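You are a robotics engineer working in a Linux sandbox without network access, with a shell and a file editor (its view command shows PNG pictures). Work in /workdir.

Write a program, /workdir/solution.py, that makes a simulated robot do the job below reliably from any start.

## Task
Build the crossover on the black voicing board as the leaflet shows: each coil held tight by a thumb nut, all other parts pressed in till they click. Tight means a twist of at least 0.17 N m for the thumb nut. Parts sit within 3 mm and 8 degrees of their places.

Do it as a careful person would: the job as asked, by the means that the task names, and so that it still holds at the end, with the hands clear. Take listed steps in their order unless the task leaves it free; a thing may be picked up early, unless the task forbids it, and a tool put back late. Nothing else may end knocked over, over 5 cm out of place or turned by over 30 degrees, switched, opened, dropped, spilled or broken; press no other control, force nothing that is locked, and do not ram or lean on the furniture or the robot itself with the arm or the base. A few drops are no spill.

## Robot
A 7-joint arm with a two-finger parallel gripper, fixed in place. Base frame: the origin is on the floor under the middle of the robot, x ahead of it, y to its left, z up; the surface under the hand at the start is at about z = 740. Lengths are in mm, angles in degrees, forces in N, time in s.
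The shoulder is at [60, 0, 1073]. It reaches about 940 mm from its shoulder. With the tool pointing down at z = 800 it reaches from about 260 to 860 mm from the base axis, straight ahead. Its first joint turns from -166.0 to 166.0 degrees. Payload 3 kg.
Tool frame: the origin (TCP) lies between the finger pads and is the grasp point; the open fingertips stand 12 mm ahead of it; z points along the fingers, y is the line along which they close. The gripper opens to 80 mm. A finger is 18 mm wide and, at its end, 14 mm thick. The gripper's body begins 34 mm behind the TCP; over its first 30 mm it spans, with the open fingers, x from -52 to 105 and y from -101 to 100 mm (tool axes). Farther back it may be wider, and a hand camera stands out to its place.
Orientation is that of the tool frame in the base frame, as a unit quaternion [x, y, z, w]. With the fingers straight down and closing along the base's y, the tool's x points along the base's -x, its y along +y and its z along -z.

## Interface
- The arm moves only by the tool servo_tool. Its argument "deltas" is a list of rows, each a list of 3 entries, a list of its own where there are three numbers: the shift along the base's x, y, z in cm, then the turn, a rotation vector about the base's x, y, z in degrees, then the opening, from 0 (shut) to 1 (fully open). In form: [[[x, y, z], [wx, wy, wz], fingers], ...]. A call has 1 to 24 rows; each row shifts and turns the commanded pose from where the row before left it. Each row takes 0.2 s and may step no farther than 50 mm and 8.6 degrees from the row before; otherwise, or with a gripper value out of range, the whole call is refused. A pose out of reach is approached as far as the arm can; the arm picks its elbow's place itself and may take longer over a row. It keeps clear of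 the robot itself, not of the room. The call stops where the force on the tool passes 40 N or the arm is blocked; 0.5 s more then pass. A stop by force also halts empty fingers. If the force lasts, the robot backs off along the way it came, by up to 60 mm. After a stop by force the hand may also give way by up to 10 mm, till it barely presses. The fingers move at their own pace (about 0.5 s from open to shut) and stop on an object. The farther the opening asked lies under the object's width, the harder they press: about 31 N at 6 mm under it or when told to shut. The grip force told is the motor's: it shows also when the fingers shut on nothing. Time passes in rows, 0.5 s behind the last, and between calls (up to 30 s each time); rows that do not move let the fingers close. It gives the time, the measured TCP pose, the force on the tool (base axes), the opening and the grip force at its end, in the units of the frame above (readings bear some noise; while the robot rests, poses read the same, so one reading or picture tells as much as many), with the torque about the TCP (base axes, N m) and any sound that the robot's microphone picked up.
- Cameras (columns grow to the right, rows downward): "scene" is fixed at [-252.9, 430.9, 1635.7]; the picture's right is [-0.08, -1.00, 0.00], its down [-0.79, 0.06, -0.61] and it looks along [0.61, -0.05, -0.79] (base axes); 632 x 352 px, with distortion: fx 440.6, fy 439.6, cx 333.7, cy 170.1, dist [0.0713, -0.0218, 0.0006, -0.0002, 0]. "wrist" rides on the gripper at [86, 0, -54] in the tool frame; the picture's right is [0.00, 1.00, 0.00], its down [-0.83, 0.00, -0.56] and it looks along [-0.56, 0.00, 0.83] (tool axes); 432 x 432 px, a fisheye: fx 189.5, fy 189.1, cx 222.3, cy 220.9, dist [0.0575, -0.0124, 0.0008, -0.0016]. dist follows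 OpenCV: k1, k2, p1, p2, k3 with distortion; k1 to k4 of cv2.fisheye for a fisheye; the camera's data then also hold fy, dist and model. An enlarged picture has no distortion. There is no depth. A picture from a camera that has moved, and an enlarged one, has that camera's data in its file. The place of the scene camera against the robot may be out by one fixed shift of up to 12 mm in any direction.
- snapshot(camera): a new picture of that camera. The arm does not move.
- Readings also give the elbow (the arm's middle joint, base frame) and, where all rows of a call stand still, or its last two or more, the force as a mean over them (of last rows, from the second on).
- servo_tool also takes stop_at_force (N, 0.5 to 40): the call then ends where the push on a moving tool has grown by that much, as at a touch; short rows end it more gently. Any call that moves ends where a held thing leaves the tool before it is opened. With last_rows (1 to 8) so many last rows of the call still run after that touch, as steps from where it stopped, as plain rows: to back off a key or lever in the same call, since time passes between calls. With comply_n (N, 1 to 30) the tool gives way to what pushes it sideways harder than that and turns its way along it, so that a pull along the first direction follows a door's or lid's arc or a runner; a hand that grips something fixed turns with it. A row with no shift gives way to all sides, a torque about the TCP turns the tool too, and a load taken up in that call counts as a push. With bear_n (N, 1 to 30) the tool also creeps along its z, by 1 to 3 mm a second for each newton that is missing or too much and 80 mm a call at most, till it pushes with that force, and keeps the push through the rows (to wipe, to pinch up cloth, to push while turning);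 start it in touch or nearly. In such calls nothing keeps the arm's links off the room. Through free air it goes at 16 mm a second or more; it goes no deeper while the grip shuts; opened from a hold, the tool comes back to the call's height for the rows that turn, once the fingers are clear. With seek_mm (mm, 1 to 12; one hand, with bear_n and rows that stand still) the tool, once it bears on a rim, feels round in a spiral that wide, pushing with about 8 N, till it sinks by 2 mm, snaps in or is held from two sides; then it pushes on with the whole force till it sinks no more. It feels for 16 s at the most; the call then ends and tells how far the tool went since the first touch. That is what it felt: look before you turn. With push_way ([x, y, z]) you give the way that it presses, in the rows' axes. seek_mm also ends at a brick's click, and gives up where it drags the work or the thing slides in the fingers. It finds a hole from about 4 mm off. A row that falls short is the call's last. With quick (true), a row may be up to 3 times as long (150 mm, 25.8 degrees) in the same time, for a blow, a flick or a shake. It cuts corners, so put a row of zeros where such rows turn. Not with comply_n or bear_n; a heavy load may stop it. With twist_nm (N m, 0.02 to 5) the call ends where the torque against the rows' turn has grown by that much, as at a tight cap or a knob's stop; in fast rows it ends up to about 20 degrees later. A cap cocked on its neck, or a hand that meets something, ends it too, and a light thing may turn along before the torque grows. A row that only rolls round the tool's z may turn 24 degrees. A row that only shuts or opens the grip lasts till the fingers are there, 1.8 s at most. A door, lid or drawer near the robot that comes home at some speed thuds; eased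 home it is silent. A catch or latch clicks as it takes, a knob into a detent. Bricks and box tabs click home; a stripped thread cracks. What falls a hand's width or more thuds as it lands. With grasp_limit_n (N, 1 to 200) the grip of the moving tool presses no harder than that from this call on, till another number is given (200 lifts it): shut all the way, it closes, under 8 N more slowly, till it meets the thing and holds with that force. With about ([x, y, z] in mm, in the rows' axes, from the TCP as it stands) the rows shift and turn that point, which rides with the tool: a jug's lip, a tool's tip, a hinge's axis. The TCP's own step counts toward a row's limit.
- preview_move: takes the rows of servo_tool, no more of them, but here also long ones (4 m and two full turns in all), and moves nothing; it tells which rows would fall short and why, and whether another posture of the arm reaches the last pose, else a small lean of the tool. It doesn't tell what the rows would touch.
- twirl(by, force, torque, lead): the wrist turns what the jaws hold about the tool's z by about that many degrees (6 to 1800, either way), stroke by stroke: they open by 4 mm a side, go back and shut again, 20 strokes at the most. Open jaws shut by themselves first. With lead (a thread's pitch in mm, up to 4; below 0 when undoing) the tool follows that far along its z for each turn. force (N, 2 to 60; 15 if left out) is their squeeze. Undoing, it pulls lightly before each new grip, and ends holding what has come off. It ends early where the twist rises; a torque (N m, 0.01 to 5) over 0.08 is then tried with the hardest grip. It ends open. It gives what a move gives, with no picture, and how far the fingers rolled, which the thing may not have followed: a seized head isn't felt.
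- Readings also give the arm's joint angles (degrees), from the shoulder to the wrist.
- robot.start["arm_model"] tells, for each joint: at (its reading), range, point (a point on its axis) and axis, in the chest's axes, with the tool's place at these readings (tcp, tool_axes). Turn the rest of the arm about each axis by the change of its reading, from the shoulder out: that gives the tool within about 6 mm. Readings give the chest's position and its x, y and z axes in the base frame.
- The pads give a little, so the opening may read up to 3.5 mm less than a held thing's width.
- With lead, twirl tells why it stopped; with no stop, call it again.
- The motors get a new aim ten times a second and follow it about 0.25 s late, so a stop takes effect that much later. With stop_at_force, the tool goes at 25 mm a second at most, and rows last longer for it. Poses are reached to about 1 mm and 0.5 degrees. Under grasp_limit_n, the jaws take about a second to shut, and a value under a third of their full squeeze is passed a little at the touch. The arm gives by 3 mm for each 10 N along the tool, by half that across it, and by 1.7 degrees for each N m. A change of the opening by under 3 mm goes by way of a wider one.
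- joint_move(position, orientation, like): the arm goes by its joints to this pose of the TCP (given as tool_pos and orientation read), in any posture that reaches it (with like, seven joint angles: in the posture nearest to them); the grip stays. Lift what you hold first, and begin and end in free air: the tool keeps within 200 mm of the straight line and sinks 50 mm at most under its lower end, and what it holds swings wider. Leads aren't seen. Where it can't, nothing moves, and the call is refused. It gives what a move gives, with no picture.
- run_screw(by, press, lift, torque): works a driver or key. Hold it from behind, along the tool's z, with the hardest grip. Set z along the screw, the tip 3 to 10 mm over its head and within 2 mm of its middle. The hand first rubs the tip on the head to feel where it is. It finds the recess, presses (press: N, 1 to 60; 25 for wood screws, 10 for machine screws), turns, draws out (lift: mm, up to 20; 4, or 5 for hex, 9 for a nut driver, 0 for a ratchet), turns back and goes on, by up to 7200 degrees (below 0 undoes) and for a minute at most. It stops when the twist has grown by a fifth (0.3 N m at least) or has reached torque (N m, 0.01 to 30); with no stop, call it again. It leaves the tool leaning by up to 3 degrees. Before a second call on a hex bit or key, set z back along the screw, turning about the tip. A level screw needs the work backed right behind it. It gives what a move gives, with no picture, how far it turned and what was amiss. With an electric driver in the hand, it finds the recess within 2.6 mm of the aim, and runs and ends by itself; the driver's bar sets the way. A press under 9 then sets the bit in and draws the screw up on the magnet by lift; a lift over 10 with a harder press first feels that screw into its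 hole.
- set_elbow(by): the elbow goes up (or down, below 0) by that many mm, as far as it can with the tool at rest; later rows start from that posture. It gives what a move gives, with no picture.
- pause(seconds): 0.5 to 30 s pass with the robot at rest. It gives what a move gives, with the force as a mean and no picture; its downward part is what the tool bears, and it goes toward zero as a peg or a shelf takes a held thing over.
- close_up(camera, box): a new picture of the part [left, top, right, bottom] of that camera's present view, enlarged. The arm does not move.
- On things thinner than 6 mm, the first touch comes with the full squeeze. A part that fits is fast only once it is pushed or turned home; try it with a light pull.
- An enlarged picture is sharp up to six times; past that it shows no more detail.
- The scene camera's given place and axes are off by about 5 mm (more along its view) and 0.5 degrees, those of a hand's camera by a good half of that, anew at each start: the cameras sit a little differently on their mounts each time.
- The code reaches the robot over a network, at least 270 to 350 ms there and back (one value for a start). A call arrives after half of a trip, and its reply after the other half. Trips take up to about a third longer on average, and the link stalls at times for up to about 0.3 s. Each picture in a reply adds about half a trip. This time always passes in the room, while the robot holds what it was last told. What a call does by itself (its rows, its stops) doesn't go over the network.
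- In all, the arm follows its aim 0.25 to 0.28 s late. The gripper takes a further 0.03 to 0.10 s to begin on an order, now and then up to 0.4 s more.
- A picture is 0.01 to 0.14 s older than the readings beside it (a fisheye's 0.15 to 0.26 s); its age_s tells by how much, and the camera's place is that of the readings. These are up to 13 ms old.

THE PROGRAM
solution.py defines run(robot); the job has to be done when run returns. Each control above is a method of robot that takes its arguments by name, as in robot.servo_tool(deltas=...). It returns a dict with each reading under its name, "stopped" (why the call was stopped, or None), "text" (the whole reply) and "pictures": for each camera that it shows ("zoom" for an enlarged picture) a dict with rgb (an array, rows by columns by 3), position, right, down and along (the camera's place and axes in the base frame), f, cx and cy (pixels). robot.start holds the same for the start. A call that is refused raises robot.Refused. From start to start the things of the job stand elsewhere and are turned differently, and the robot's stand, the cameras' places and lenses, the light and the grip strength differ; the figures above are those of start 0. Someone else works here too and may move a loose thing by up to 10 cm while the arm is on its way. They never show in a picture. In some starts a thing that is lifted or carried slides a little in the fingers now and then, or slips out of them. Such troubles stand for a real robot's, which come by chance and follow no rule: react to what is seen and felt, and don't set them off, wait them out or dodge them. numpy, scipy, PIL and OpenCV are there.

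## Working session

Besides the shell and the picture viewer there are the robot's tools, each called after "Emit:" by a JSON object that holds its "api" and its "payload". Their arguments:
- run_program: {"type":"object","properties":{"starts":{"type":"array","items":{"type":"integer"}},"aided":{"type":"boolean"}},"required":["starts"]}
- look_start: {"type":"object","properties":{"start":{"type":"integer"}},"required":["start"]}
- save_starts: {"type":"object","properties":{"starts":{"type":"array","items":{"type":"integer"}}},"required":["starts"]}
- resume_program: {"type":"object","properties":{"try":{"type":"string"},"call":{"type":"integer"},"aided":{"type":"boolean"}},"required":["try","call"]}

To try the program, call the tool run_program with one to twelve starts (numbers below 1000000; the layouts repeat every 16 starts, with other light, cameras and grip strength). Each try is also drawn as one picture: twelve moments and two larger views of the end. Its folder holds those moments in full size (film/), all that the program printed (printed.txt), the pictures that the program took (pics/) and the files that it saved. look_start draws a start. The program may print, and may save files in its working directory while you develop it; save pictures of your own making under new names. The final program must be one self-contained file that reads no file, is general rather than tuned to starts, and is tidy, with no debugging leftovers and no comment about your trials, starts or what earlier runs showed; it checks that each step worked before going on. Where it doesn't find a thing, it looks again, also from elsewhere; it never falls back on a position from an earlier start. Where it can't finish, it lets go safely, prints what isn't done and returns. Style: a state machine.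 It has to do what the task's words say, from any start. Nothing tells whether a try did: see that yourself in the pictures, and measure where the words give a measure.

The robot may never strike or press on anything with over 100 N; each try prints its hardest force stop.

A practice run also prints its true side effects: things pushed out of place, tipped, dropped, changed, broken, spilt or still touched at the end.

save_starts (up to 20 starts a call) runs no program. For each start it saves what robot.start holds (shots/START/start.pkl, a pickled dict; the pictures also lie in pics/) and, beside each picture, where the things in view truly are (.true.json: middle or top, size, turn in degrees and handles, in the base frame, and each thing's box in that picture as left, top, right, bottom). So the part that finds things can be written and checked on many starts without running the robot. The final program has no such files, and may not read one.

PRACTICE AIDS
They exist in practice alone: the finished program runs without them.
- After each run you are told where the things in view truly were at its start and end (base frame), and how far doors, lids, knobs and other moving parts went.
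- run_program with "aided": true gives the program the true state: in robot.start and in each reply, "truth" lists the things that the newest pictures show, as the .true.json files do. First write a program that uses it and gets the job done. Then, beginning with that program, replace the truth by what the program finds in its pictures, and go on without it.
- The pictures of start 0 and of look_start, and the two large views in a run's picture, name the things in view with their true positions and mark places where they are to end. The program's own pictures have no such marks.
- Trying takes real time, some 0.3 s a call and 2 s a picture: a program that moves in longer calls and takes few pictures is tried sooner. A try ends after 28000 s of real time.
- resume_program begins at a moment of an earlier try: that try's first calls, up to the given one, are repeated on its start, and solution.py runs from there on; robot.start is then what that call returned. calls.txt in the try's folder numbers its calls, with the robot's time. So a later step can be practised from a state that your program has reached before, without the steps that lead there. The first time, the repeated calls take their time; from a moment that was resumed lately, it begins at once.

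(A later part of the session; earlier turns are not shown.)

Emit:
{"api": "run_program", "payload": {"starts": [44,45,46,47,48,49,50,51,52,53,54,55], "aided": true}}

```text
start 44: the program ran to its end; ended at 1781 s after 538 calls; force stops 0; side effects: none; picture: runs/031_start44/film.png
truly, at the start (base frame, mm): cream coil middle [175.0, 807.0, 753.0], turned 116.0 degrees; orange coil middle [303.0, 703.0, 751.0], turned -115.0 degrees; grey coil middle [84.0, 688.0, 749.0], turned -162.0 degrees; white resistor middle [386.0, 212.0, 746.0], turned 38.0 degrees; green resistor middle [250.0, 355.0, 746.0], turned 180.0 degrees; white resistor middle [69.0, 529.0, 746.0], turned 37.0 degrees; terminal block middle [228.0, 305.0, 752.0], turned -147.0 degrees; terminal block middle [542.0, 453.0, 752.0], turned 54.0 degrees; terminal block middle [268.0, 264.0, 752.0], turned -41.0 degrees; thumb nut middle [152.0, 662.0, 747.0], turned 103.0 degrees; thumb nut middle [130.0, 470.0, 747.0], turned -159.0 degrees; thumb nut middle [52.0, 583.0, 747.0], turned -5.0 degrees; red capacitor middle [550.0, 369.0, 767.0], turned -45.0 degrees; blue capacitor middle [600.0, 320.0, 764.0], turned -45.0 degrees; yellow capacitor middle [561.0, 283.0, 762.0], turned -46.0 degrees; round capacitor middle [519.0, 310.0, 768.0], turned -137.0 degrees
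truly, at the end (base frame, mm): cream coil middle [291.0, 606.0, 771.0], turned -81.0 degrees; orange coil middle [349.0, 548.0, 769.0], turned 18.0 degrees; grey coil middle [400.0, 499.0, 767.0], turned -55.0 degrees; white resistor middle [328.0, 389.0, 768.0], turned 135.0 degrees; green resistor middle [278.0, 439.0, 769.0], turned 135.0 degrees; white resistor middle [229.0, 488.0, 768.0], turned 135.0 degrees; terminal block middle [228.0, 583.0, 770.0], turned -45.0 degrees; terminal block middle [382.0, 352.0, 770.0], turned 135.0 degrees; terminal block middle [194.0, 549.0, 770.0], turned -45.0 degrees; thumb nut middle [350.0, 548.0, 787.0], turned 91.0 degrees; thumb nut middle [400.0, 499.0, 784.0], turned 168.0 degrees; thumb nut middle [291.0, 607.0, 791.0], turned -23.0 degrees; red capacitor middle [268.0, 537.0, 779.0], turned -45.0 degrees; blue capacitor middle [315.0, 489.0, 777.0], turned -45.0 degrees; yellow capacitor middle [357.0, 448.0, 773.0], turned -45.0 degrees; round capacitor middle [414.0, 403.0, 782.0], turned 135.0 degrees
left 0 cpu 133 min 34 MB 279 elbow,j3 [1082.6, 52.0]

start 45: the program ran to its end; ended at 2790 s after 808 calls; force stops 0; side effects: none; picture: runs/031_start45/film.png
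truly, at the start (base frame, mm): cream coil middle [806.0, -263.0, 753.0], turned 68.0 degrees; orange coil middle [643.0, -469.0, 751.0], turned -135.0 degrees; grey coil middle [700.0, -155.0, 749.0], turned 35.0 degrees; white resistor middle [552.0, -110.0, 746.0], turned -125.0 degrees; green resistor middle [267.0, -327.0, 746.0], turned -3.0 degrees; white resistor middle [231.0, -440.0, 746.0], turned -74.0 degrees; terminal block middle [510.0, -605.0, 752.0], turned -117.0 degrees; terminal block middle [377.0, -722.0, 752.0], turned 5.0 degrees; terminal block middle [225.0, -804.0, 752.0], turned -92.0 degrees; thumb nut middle [671.0, -335.0, 747.0], turned -174.0 degrees; thumb nut middle [419.0, -230.0, 747.0], turned -11.0 degrees; thumb nut middle [498.0, -172.0, 747.0], turned -98.0 degrees; red capacitor middle [334.0, -656.0, 767.0], turned -135.0 degrees; blue capacitor middle [284.0, -706.0, 764.0], turned -135.0 degrees; yellow capacitor middle [248.0, -667.0, 762.0], turned -135.0 degrees; round capacitor middle [239.0, -595.0, 768.0], turned -23.0 degrees
truly, at the end (base frame, mm): cream coil middle [571.0, -398.0, 771.0], turned 174.0 degrees; orange coil middle [513.0, -457.0, 769.0], turned -26.0 degrees; grey coil middle [462.0, -505.0, 767.0], turned 21.0 degrees; white resistor middle [354.0, -434.0, 769.0], turned -135.0 degrees; green resistor middle [403.0, -385.0, 769.0], turned 45.0 degrees; white resistor middle [453.0, -335.0, 769.0], turned 45.0 degrees; terminal block middle [317.0, -488.0, 770.0], turned -135.0 degrees; terminal block middle [513.0, -300.0, 770.0], turned 45.0 degrees; terminal block middle [547.0, -334.0, 770.0], turned -135.0 degrees; thumb nut middle [571.0, -398.0, 791.0], turned 89.0 degrees; thumb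 nut middle [463.0, -506.0, 784.0], turned 68.0 degrees; thumb nut middle [513.0, -456.0, 787.0], turned 110.0 degrees; red capacitor middle [501.0, -374.0, 779.0], turned -135.0 degrees; blue capacitor middle [454.0, -421.0, 777.0], turned -135.0 degrees; yellow capacitor middle [413.0, -462.0, 773.0], turned -135.0 degrees; round capacitor middle [410.0, -562.0, 782.0], turned -135.0 degrees
left 0 cpu 162 min 54 MB 298 elbow,j3 [1101.9, 57.2]

start 46: the program ran to its end; ended at 1685 s after 638 calls; force stops 0; side effects: none; picture: runs/031_start46/film.png
truly, at the start (base frame, mm): cream coil middle [266.0, 775.0, 753.0], turned 173.0 degrees; orange coil middle [238.0, 648.0, 751.0], turned -8.0 degrees; grey coil middle [114.0, 682.0, 749.0], turned 55.0 degrees; white resistor middle [248.0, 274.0, 746.0], turned 57.0 degrees; green resistor middle [51.0, 426.0, 746.0], turned -26.0 degrees; white resistor middle [161.0, 332.0, 746.0], turned -64.0 degrees; terminal block middle [300.0, 241.0, 752.0], turned 73.0 degrees; terminal block middle [500.0, -15.0, 752.0], turned -31.0 degrees; terminal block middle [406.0, 199.0, 752.0], turned 108.0 degrees; thumb nut middle [167.0, 584.0, 747.0], turned 4.0 degrees; thumb nut middle [128.0, 402.0, 747.0], turned 154.0 degrees; thumb nut middle [65.0, 620.0, 747.0], turned 158.0 degrees; red capacitor middle [550.0, 298.0, 767.0], turned -45.0 degrees; blue capacitor middle [600.0, 249.0, 764.0], turned -45.0 degrees; yellow capacitor middle [561.0, 213.0, 762.0], turned -45.0 degrees; round capacitor middle [518.0, 176.0, 768.0], turned 72.0 degrees
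truly, at the end (base frame, mm): cream coil middle [292.0, 536.0, 771.0], turned -144.0 degrees; orange coil middle [350.0, 477.0, 769.0], turned 35.0 degrees; grey coil middle [400.0, 427.0, 767.0], turned -19.0 degrees; white resistor middle [328.0, 318.0, 769.0], turned 135.0 degrees; green resistor middle [278.0, 368.0, 769.0], turned -45.0 degrees; white resistor middle [229.0, 417.0, 769.0], turned -45.0 degrees; terminal block middle [194.0, 478.0, 770.0], turned 135.0 degrees; terminal block middle [228.0, 512.0, 770.0], turned -45.0 degrees; terminal block middle [382.0, 281.0, 770.0], turned 135.0 degrees; thumb nut middle [400.0, 428.0, 784.0], turned 172.0 degrees; thumb nut middle [350.0, 477.0, 787.0], turned 180.0 degrees; red capacitor middle [268.0, 466.0, 779.0], turned -45.0 degrees; blue capacitor middle [315.0, 419.0, 776.0], turned -45.0 degrees; yellow capacitor middle [357.0, 377.0, 774.0], turned -45.0 degrees; round capacitor middle [455.0, 375.0, 783.0], turned -45.0 degrees; round capacitor middle [414.0, 332.0, 782.0], turned -45.0 degrees
left 0 cpu 130 min 32 MB 281 elbow,j3 [1130.1, 122.3]

start 47: the program ran to its end; ended at 2293 s after 819 calls; force stops 0; side effects: none; picture: runs/031_start47/film.png
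truly, at the start (base frame, mm): cream coil middle [704.0, 474.0, 753.0], turned -111.0 degrees; orange coil middle [685.0, 356.0, 751.0], turned 25.0 degrees; grey coil middle [584.0, 467.0, 749.0], turned 168.0 degrees; white resistor middle [382.0, -32.0, 746.0], turned 84.0 degrees; green resistor middle [409.0, -148.0, 746.0], turned -153.0 degrees; white resistor middle [384.0, 152.0, 746.0], turned -151.0 degrees; terminal block middle [402.0, 86.0, 752.0], turned -104.0 degrees; terminal block middle [365.0, 247.0, 752.0], turned -110.0 degrees; terminal block middle [562.0, -211.0, 752.0], turned -142.0 degrees; thumb nut middle [474.0, 523.0, 747.0], turned -130.0 degrees; thumb nut middle [458.0, 391.0, 747.0], turned 12.0 degrees; thumb nut middle [335.0, 525.0, 747.0], turned -91.0 degrees; red capacitor middle [600.0, -78.0, 767.0], turned -90.0 degrees; blue capacitor middle [600.0, -148.0, 764.0], turned -90.0 degrees; yellow capacitor middle [547.0, -146.0, 762.0], turned -90.0 degrees; round capacitor middle [505.0, -195.0, 754.0], turned 0.0 degrees
truly, at the end (base frame, mm): cream coil middle [585.0, 273.0, 771.0], turned -79.0 degrees; orange coil middle [584.0, 190.0, 769.0], turned 54.0 degrees; grey coil middle [584.0, 120.0, 767.0], turned 134.0 degrees; white resistor middle [457.0, 233.0, 769.0], turned 90.0 degrees; green resistor middle [457.0, 163.0, 768.0], turned -90.0 degrees; white resistor middle [457.0, 93.0, 768.0], turned -90.0 degrees; terminal block middle [469.0, 29.0, 770.0], turned -90.0 degrees; terminal block middle [523.0, 301.0, 770.0], turned -90.0 degrees; terminal block middle [475.0, 301.0, 770.0], turned 90.0 degrees; thumb nut middle [585.0, 120.0, 784.0], turned -158.0 degrees; thumb nut middle [585.0, 273.0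, 791.0], turned -90.0 degrees; thumb nut middle [585.0, 190.0, 787.0], turned -73.0 degrees; red capacitor middle [519.0, 240.0, 780.0], turned -90.0 degrees; blue capacitor middle [519.0, 173.0, 777.0], turned -90.0 degrees; yellow capacitor middle [519.0, 115.0, 773.0], turned -90.0 degrees; round capacitor middle [527.0, 44.0, 782.0], turned 90.0 degrees
left 0 cpu 194 min 42 MB 318 elbow,j3 [1129.1, 116.5]

start 48: the program ran to its end; ended at 1960 s after 724 calls; force stops 1, the hardest at 40 N; side effects: none; picture: runs/031_start48/film.png
truly, at the start (base frame, mm): cream coil middle [199.0, 693.0, 753.0], turned -158.0 degrees; orange coil middle [273.0, 619.0, 751.0], turned 54.0 degrees; grey coil middle [147.0, 461.0, 749.0], turned 80.0 degrees; white resistor middle [200.0, 312.0, 746.0], turned -156.0 degrees; green resistor middle [363.0, 559.0, 746.0], turned -51.0 degrees; white resistor middle [411.0, 119.0, 746.0], turned 105.0 degrees; terminal block middle [623.0, 78.0, 752.0], turned -47.0 degrees; terminal block middle [451.0, 222.0, 752.0], turned 121.0 degrees; terminal block middle [498.0, 83.0, 752.0], turned -162.0 degrees; thumb nut middle [177.0, 517.0, 747.0], turned 141.0 degrees; thumb nut middle [117.0, 363.0, 747.0], turned 30.0 degrees; thumb nut middle [101.0, 516.0, 747.0], turned 5.0 degrees; red capacitor middle [585.0, 263.0, 767.0], turned -45.0 degrees; blue capacitor middle [635.0, 214.0, 764.0], turned -45.0 degrees; yellow capacitor middle [596.0, 177.0, 762.0], turned -45.0 degrees; round capacitor middle [547.0, 227.0, 770.0], turned -45.0 degrees
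truly, at the end (base frame, mm): cream coil middle [326.0, 501.0, 771.0], turned 153.0 degrees; orange coil middle [386.0, 442.0, 769.0], turned 69.0 degrees; grey coil middle [435.0, 392.0, 767.0], turned 37.0 degrees; white resistor middle [363.0, 283.0, 768.0], turned 135.0 degrees; green resistor middle [314.0, 332.0, 768.0], turned -45.0 degrees; white resistor middle [264.0, 382.0, 769.0], turned 135.0 degrees; terminal block middle [229.0, 443.0, 770.0], turned -45.0 degrees; terminal block middle [263.0, 477.0, 770.0], turned 135.0 degrees; terminal block middle [417.0, 246.0, 770.0], turned -45.0 degrees; thumb nut middle [327.0, 501.0, 791.0], turned 98.0 degrees; thumb nut middle [435.0, 392.0, 784.0], turned -17.0 degrees; thumb nut middle [385.0, 442.0, 787.0], turned 79.0 degrees; red capacitor middle [303.0, 431.0, 779.0], turned -45.0 degrees; blue capacitor middle [351.0, 383.0, 776.0], turned -45.0 degrees; yellow capacitor middle [392.0, 342.0, 774.0], turned -45.0 degrees; round capacitor middle [491.0, 340.0, 782.0], turned 135.0 degrees
left 0 cpu 200 min 36 MB 306 elbow,j3 [1211.3, 45.9]

start 49: the program ran to its end; ended at 1591 s after 524 calls; force stops 0; side effects: none; picture: runs/031_start49/film.png
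truly, at the start (base frame, mm): cream coil middle [233.0, 840.0, 753.0], turned -56.0 degrees; orange coil middle [297.0, 693.0, 751.0], turned -71.0 degrees; grey coil middle [100.0, 647.0, 749.0], turned -31.0 degrees; white resistor middle [157.0, 776.0, 746.0], turned 165.0 degrees; green resistor middle [290.0, 421.0, 746.0], turned 85.0 degrees; white resistor middle [501.0, 319.0, 746.0], turned -153.0 degrees; terminal block middle [410.0, 358.0, 752.0], turned -171.0 degrees; terminal block middle [635.0, 151.0, 752.0], turned -112.0 degrees; terminal block middle [735.0, 437.0, 752.0], turned -168.0 degrees; thumb nut middle [221.0, 606.0, 747.0], turned -174.0 degrees; thumb nut middle [178.0, 500.0, 747.0], turned -14.0 degrees; thumb nut middle [168.0, 625.0, 747.0], turned -36.0 degrees; red capacitor middle [656.0, 404.0, 767.0], turned -45.0 degrees; blue capacitor middle [706.0, 355.0, 764.0], turned -45.0 degrees; yellow capacitor middle [667.0, 319.0, 762.0], turned -45.0 degrees; round capacitor middle [631.0, 272.0, 767.0], turned 155.0 degrees
truly, at the end (base frame, mm): cream coil middle [398.0, 642.0, 771.0], turned -129.0 degrees; orange coil middle [456.0, 584.0, 769.0], turned -118.0 degrees; grey coil middle [506.0, 534.0, 767.0], turned -106.0 degrees; white resistor middle [434.0, 424.0, 769.0], turned -45.0 degrees; green resistor middle [385.0, 474.0, 769.0], turned 135.0 degrees; white resistor middle [335.0, 523.0, 769.0], turned -45.0 degrees; terminal block middle [488.0, 387.0, 770.0], turned -45.0 degrees; terminal block middle [300.0, 584.0, 770.0], turned 136.0 degrees; terminal block middle [334.0, 618.0, 770.0], turned 135.0 degrees; thumb nut middle [397.0, 642.0, 791.0], turned 143.0 degrees; thumb nut middle [506.0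, 534.0, 784.0], turned -84.0 degrees; thumb nut middle [456.0, 583.0, 787.0], turned 42.0 degrees; red capacitor middle [374.0, 572.0, 779.0], turned -45.0 degrees; blue capacitor middle [421.0, 525.0, 776.0], turned -45.0 degrees; yellow capacitor middle [462.0, 484.0, 773.0], turned -45.0 degrees; round capacitor middle [519.0, 438.0, 782.0], turned -45.0 degrees
left 0 cpu 126 min 32 MB 277 elbow,j3 [1065.6, 52.8]

start 50: the program ran to its end; ended at 2041 s after 759 calls; force stops 1, the hardest at 40 N; side effects: none; picture: runs/031_start50/film.png
truly, at the start (base frame, mm): cream coil middle [285.0, 690.0, 753.0], turned -6.0 degrees; orange coil middle [406.0, 625.0, 751.0], turned 111.0 degrees; grey coil middle [152.0, 550.0, 749.0], turned 130.0 degrees; white resistor middle [239.0, 243.0, 746.0], turned -85.0 degrees; green resistor middle [319.0, 554.0, 746.0], turned 83.0 degrees; white resistor middle [192.0, 301.0, 746.0], turned -10.0 degrees; terminal block middle [526.0, 32.0, 752.0], turned 46.0 degrees; terminal block middle [407.0, 134.0, 752.0], turned 100.0 degrees; terminal block middle [474.0, 7.0, 752.0], turned 130.0 degrees; thumb nut middle [226.0, 567.0, 747.0], turned 127.0 degrees; thumb nut middle [181.0, 425.0, 747.0], turned -80.0 degrees; thumb nut middle [114.0, 639.0, 747.0], turned -131.0 degrees; red capacitor middle [621.0, 228.0, 767.0], turned -45.0 degrees; blue capacitor middle [670.0, 178.0, 764.0], turned -45.0 degrees; yellow capacitor middle [631.0, 142.0, 762.0], turned -45.0 degrees; round capacitor middle [581.0, 226.0, 767.0], turned 9.0 degrees
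truly, at the end (base frame, mm): cream coil middle [361.0, 465.0, 771.0], turned 33.0 degrees; orange coil middle [420.0, 406.0, 769.0], turned 67.0 degrees; grey coil middle [470.0, 357.0, 767.0], turned -154.0 degrees; white resistor middle [399.0, 247.0, 769.0], turned -45.0 degrees; green resistor middle [349.0, 297.0, 769.0], turned 135.0 degrees; white resistor middle [300.0, 346.0, 769.0], turned -45.0 degrees; terminal block middle [453.0, 211.0, 770.0], turned 135.0 degrees; terminal block middle [264.0, 407.0, 770.0], turned 135.0 degrees; terminal block middle [298.0, 441.0, 770.0], turned 135.0 degrees; thumb nut middle [362.0, 465.0, 791.0], turned 122.0 degrees; thumb nut middle [421.0, 407.0, 787.0], turned -175.0 degrees; thumb nut middle [470.0, 357.0, 784.0], turned 163.0 degrees; red capacitor middle [339.0, 395.0, 779.0], turned -45.0 degrees; blue capacitor middle [386.0, 348.0, 776.0], turned -45.0 degrees; yellow capacitor middle [427.0, 307.0, 773.0], turned -45.0 degrees; round capacitor middle [484.0, 262.0, 782.0], turned -45.0 degrees
left 0 cpu 178 min 38 MB 297 elbow,j3 [1171.2, 70.5]

start 51: the program ran to its end; ended at 2016 s after 715 calls; force stops 0; side effects: none; picture: runs/031_start51/film.png
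truly, at the start (base frame, mm): cream coil middle [267.0, 806.0, 753.0], turned 125.0 degrees; orange coil middle [235.0, 672.0, 751.0], turned -43.0 degrees; grey coil middle [95.0, 718.0, 749.0], turned -14.0 degrees; white resistor middle [181.0, 565.0, 746.0], turned -173.0 degrees; green resistor middle [262.0, 322.0, 746.0], turned -168.0 degrees; white resistor middle [528.0, 79.0, 746.0], turned 19.0 degrees; terminal block middle [426.0, 184.0, 752.0], turned -40.0 degrees; terminal block middle [418.0, 244.0, 752.0], turned -4.0 degrees; terminal block middle [293.0, 269.0, 752.0], turned -87.0 degrees; thumb nut middle [125.0, 618.0, 747.0], turned 170.0 degrees; thumb nut middle [141.0, 419.0, 747.0], turned 9.0 degrees; thumb nut middle [96.0, 574.0, 747.0], turned -112.0 degrees; red capacitor middle [586.0, 334.0, 767.0], turned -44.0 degrees; blue capacitor middle [635.0, 284.0, 764.0], turned -45.0 degrees; yellow capacitor middle [596.0, 248.0, 762.0], turned -45.0 degrees; round capacitor middle [568.0, 305.0, 774.0], turned -36.0 degrees
truly, at the end (base frame, mm): cream coil middle [326.0, 571.0, 771.0], turned -35.0 degrees; orange coil middle [385.0, 513.0, 769.0], turned -85.0 degrees; grey coil middle [434.0, 463.0, 767.0], turned 59.0 degrees; white resistor middle [264.0, 453.0, 768.0], turned 135.0 degrees; green resistor middle [314.0, 403.0, 769.0], turned -45.0 degrees; white resistor middle [363.0, 354.0, 768.0], turned 135.0 degrees; terminal block middle [417.0, 317.0, 770.0], turned -46.0 degrees; terminal block middle [229.0, 513.0, 770.0], turned -45.0 degrees; terminal block middle [263.0, 547.0, 770.0], turned -45.0 degrees; thumb nut middle [435.0, 463.0, 784.0], turned 165.0 degrees; thumb nut middle [385.0, 513.0, 787.0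], turned 89.0 degrees; thumb nut middle [327.0, 571.0, 791.0], turned -64.0 degrees; red capacitor middle [303.0, 501.0, 779.0], turned -45.0 degrees; blue capacitor middle [351.0, 454.0, 776.0], turned -45.0 degrees; yellow capacitor middle [391.0, 413.0, 773.0], turned -45.0 degrees; round capacitor middle [490.0, 410.0, 782.0], turned -45.0 degrees
left 0 cpu 230 min 38 MB 299 elbow,j3 [1079.2, 127.8]

start 52: the program ran to its end; ended at 2294 s after 809 calls; force stops 0; side effects: none; picture: runs/031_start52/film.png
truly, at the start (base frame, mm): cream coil middle [545.0, 447.0, 753.0], turned 102.0 degrees; orange coil middle [658.0, 323.0, 751.0], turned 97.0 degrees; grey coil middle [584.0, 350.0, 749.0], turned -80.0 degrees; white resistor middle [410.0, 457.0, 746.0], turned -125.0 degrees; green resistor middle [333.0, 17.0, 746.0], turned -52.0 degrees; white resistor middle [362.0, 100.0, 746.0], turned -100.0 degrees; terminal block middle [438.0, -155.0, 752.0], turned 62.0 degrees; terminal block middle [683.0, -107.0, 752.0], turned -145.0 degrees; terminal block middle [409.0, -232.0, 752.0], turned -13.0 degrees; thumb nut middle [450.0, 291.0, 747.0], turned 106.0 degrees; thumb nut middle [491.0, 374.0, 747.0], turned 1.0 degrees; thumb nut middle [329.0, 200.0, 747.0], turned 67.0 degrees; red capacitor middle [600.0, -128.0, 767.0], turned -90.0 degrees; blue capacitor middle [600.0, -198.0, 764.0], turned -90.0 degrees; yellow capacitor middle [547.0, -196.0, 762.0], turned -90.0 degrees; round capacitor middle [487.0, -203.0, 767.0], turned 86.0 degrees
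truly, at the end (base frame, mm): cream coil middle [585.0, 223.0, 771.0], turned 75.0 degrees; orange coil middle [584.0, 141.0, 769.0], turned -114.0 degrees; grey coil middle [584.0, 70.0, 767.0], turned -50.0 degrees; white resistor middle [457.0, 43.0, 768.0], turned -90.0 degrees; green resistor middle [457.0, 113.0, 769.0], turned 90.0 degrees; white resistor middle [457.0, 183.0, 769.0], turned -90.0 degrees; terminal block middle [469.0, -21.0, 770.0], turned 89.0 degrees; terminal block middle [523.0, 251.0, 770.0], turned -90.0 degrees; terminal block middle [475.0, 251.0, 770.0], turned -90.0 degrees; thumb nut middle [585.0, 223.0, 791.0], turned 24.0 degrees; thumb nut middle [585.0, 140.0, 787.0], turned -57.0 degrees; thumb nut middle [585.0, 70.0, 784.0], turned 23.0 degrees; red capacitor middle [519.0, 190.0, 779.0], turned -90.0 degrees; blue capacitor middle [519.0, 123.0, 776.0], turned -90.0 degrees; yellow capacitor middle [519.0, 66.0, 774.0], turned -90.0 degrees; round capacitor middle [526.0, -6.0, 782.0], turned 90.0 degrees
left 0 cpu 240 min 44 MB 319 elbow,j3 [1212.3, 114.6]

start 53: the program ran to its end; ended at 2068 s after 733 calls; force stops 0; side effects: none; picture: runs/031_start53/film.png
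truly, at the start (base frame, mm): cream coil middle [733.0, 493.0, 753.0], turned 167.0 degrees; orange coil middle [706.0, 346.0, 751.0], turned -74.0 degrees; grey coil middle [588.0, 465.0, 749.0], turned 10.0 degrees; white resistor middle [517.0, 551.0, 746.0], turned 23.0 degrees; green resistor middle [376.0, 266.0, 746.0], turned -85.0 degrees; white resistor middle [423.0, 92.0, 746.0], turned 88.0 degrees; terminal block middle [381.0, 117.0, 752.0], turned -29.0 degrees; terminal block middle [453.0, -69.0, 752.0], turned -96.0 degrees; terminal block middle [547.0, -261.0, 752.0], turned -171.0 degrees; thumb nut middle [624.0, 330.0, 747.0], turned -165.0 degrees; thumb nut middle [493.0, 360.0, 747.0], turned -96.0 degrees; thumb nut middle [398.0, 348.0, 747.0], turned 174.0 degrees; red capacitor middle [650.0, -128.0, 767.0], turned -90.0 degrees; blue capacitor middle [650.0, -198.0, 764.0], turned -90.0 degrees; yellow capacitor middle [597.0, -196.0, 762.0], turned -90.0 degrees; round capacitor middle [582.0, -157.0, 768.0], turned 139.0 degrees
truly, at the end (base frame, mm): cream coil middle [635.0, 224.0, 771.0], turned -162.0 degrees; orange coil middle [634.0, 140.0, 769.0], turned -40.0 degrees; grey coil middle [635.0, 70.0, 767.0], turned -79.0 degrees; white resistor middle [507.0, 43.0, 768.0], turned 90.0 degrees; green resistor middle [507.0, 113.0, 769.0], turned -90.0 degrees; white resistor middle [507.0, 183.0, 769.0], turned 90.0 degrees; terminal block middle [573.0, 251.0, 770.0], turned 90.0 degrees; terminal block middle [519.0, -21.0, 770.0], turned -90.0 degrees; terminal block middle [525.0, 251.0, 770.0], turned 90.0 degrees; thumb nut middle [635.0, 223.0, 791.0], turned 143.0 degrees; thumb nut middle [635.0, 70.0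, 784.0], turned -179.0 degrees; thumb nut middle [635.0, 140.0, 787.0], turned 27.0 degrees; red capacitor middle [569.0, 190.0, 779.0], turned -90.0 degrees; blue capacitor middle [569.0, 123.0, 777.0], turned -90.0 degrees; yellow capacitor middle [569.0, 65.0, 773.0], turned -90.0 degrees; round capacitor middle [578.0, -7.0, 783.0], turned -90.0 degrees
left 0 cpu 155 min 42 MB 294 elbow,j3 [1092.4, 118.1]

start 54: the program ran to its end; ended at 1833 s after 639 calls; force stops 0; side effects: none; picture: runs/031_start54/film.png
truly, at the start (base frame, mm): cream coil middle [87.0, 835.0, 753.0], turned -37.0 degrees; orange coil middle [184.0, 688.0, 751.0], turned -46.0 degrees; grey coil middle [97.0, 625.0, 749.0], turned 45.0 degrees; white resistor middle [15.0, 623.0, 746.0], turned 146.0 degrees; green resistor middle [0.0, 481.0, 746.0], turned -141.0 degrees; white resistor middle [188.0, 302.0, 746.0], turned -97.0 degrees; terminal block middle [250.0, 223.0, 752.0], turned 40.0 degrees; terminal block middle [419.0, 515.0, 752.0], turned -88.0 degrees; terminal block middle [488.0, 436.0, 752.0], turned -135.0 degrees; thumb nut middle [76.0, 481.0, 747.0], turned -46.0 degrees; thumb nut middle [41.0, 559.0, 747.0], turned 85.0 degrees; thumb nut middle [-77.0, 589.0, 747.0], turned 71.0 degrees; red capacitor middle [515.0, 334.0, 767.0], turned -44.0 degrees; blue capacitor middle [564.0, 284.0, 764.0], turned -45.0 degrees; yellow capacitor middle [525.0, 248.0, 762.0], turned -45.0 degrees; round capacitor middle [500.0, 304.0, 774.0], turned -54.0 degrees
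truly, at the end (base frame, mm): cream coil middle [256.0, 572.0, 771.0], turned 126.0 degrees; orange coil middle [315.0, 513.0, 769.0], turned -31.0 degrees; grey coil middle [364.0, 464.0, 767.0], turned 87.0 degrees; white resistor middle [293.0, 354.0, 768.0], turned 135.0 degrees; green resistor middle [243.0, 403.0, 769.0], turned -45.0 degrees; white resistor middle [194.0, 452.0, 769.0], turned -45.0 degrees; terminal block middle [346.0, 317.0, 770.0], turned 135.0 degrees; terminal block middle [192.0, 547.0, 770.0], turned -45.0 degrees; terminal block middle [158.0, 513.0, 770.0], turned -45.0 degrees; thumb nut middle [364.0, 463.0, 784.0], turned 34.0 degrees; thumb nut middle [256.0, 571.0, 791.0], turned 164.0 degrees; thumb nut middle [315.0, 513.0, 787.0], turned 33.0 degrees; red capacitor middle [232.0, 502.0, 779.0], turned -45.0 degrees; blue capacitor middle [280.0, 454.0, 776.0], turned -45.0 degrees; yellow capacitor middle [321.0, 413.0, 773.0], turned -45.0 degrees; round capacitor middle [420.0, 410.0, 782.0], turned 135.0 degrees
left 0 cpu 192 min 34 MB 296 elbow,j3 [1085.7, 58.3]

start 55: the program ran to its end; ended at 1657 s after 582 calls; force stops 0; side effects: none; picture: runs/031_start55/film.png
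truly, at the start (base frame, mm): cream coil middle [791.0, 430.0, 753.0], turned -84.0 degrees; orange coil middle [610.0, 341.0, 751.0], turned 96.0 degrees; grey coil middle [659.0, 423.0, 749.0], turned 111.0 degrees; white resistor middle [695.0, 283.0, 746.0], turned 129.0 degrees; green resistor middle [406.0, 255.0, 746.0], turned 98.0 degrees; white resistor middle [403.0, -24.0, 746.0], turned 133.0 degrees; terminal block middle [418.0, -96.0, 752.0], turned 41.0 degrees; terminal block middle [428.0, -229.0, 752.0], turned 14.0 degrees; terminal block middle [453.0, -356.0, 752.0], turned -114.0 degrees; thumb nut middle [553.0, 309.0, 747.0], turned -29.0 degrees; thumb nut middle [489.0, 340.0, 747.0], turned 177.0 degrees; thumb nut middle [535.0, 369.0, 747.0], turned -99.0 degrees; red capacitor middle [650.0, -178.0, 767.0], turned -90.0 degrees; blue capacitor middle [650.0, -248.0, 764.0], turned -90.0 degrees; yellow capacitor middle [597.0, -246.0, 762.0], turned -90.0 degrees; round capacitor middle [597.0, -176.0, 770.0], turned -90.0 degrees
truly, at the end (base frame, mm): cream coil middle [636.0, 173.0, 771.0], turned -133.0 degrees; orange coil middle [635.0, 90.0, 769.0], turned 130.0 degrees; grey coil middle [635.0, 21.0, 767.0], turned 79.0 degrees; white resistor middle [507.0, -7.0, 768.0], turned 90.0 degrees; green resistor middle [507.0, 63.0, 768.0], turned 90.0 degrees; white resistor middle [507.0, 133.0, 769.0], turned -90.0 degrees; terminal block middle [525.0, 201.0, 770.0], turned 90.0 degrees; terminal block middle [573.0, 201.0, 770.0], turned -90.0 degrees; terminal block middle [519.0, -71.0, 770.0], turned -90.0 degrees; thumb nut middle [635.0, 173.0, 791.0], turned -117.0 degrees; thumb nut middle [635.0, 20.0,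 784.0], turned -175.0 degrees; thumb nut middle [635.0, 90.0, 787.0], turned 178.0 degrees; red capacitor middle [569.0, 140.0, 779.0], turned -90.0 degrees; blue capacitor middle [569.0, 73.0, 776.0], turned -90.0 degrees; yellow capacitor middle [569.0, 15.0, 773.0], turned -90.0 degrees; round capacitor middle [637.0, -57.0, 783.0], turned -90.0 degrees
left 0 cpu 130 min 32 MB 281 elbow,j3 [1099.6, 38.7]
```

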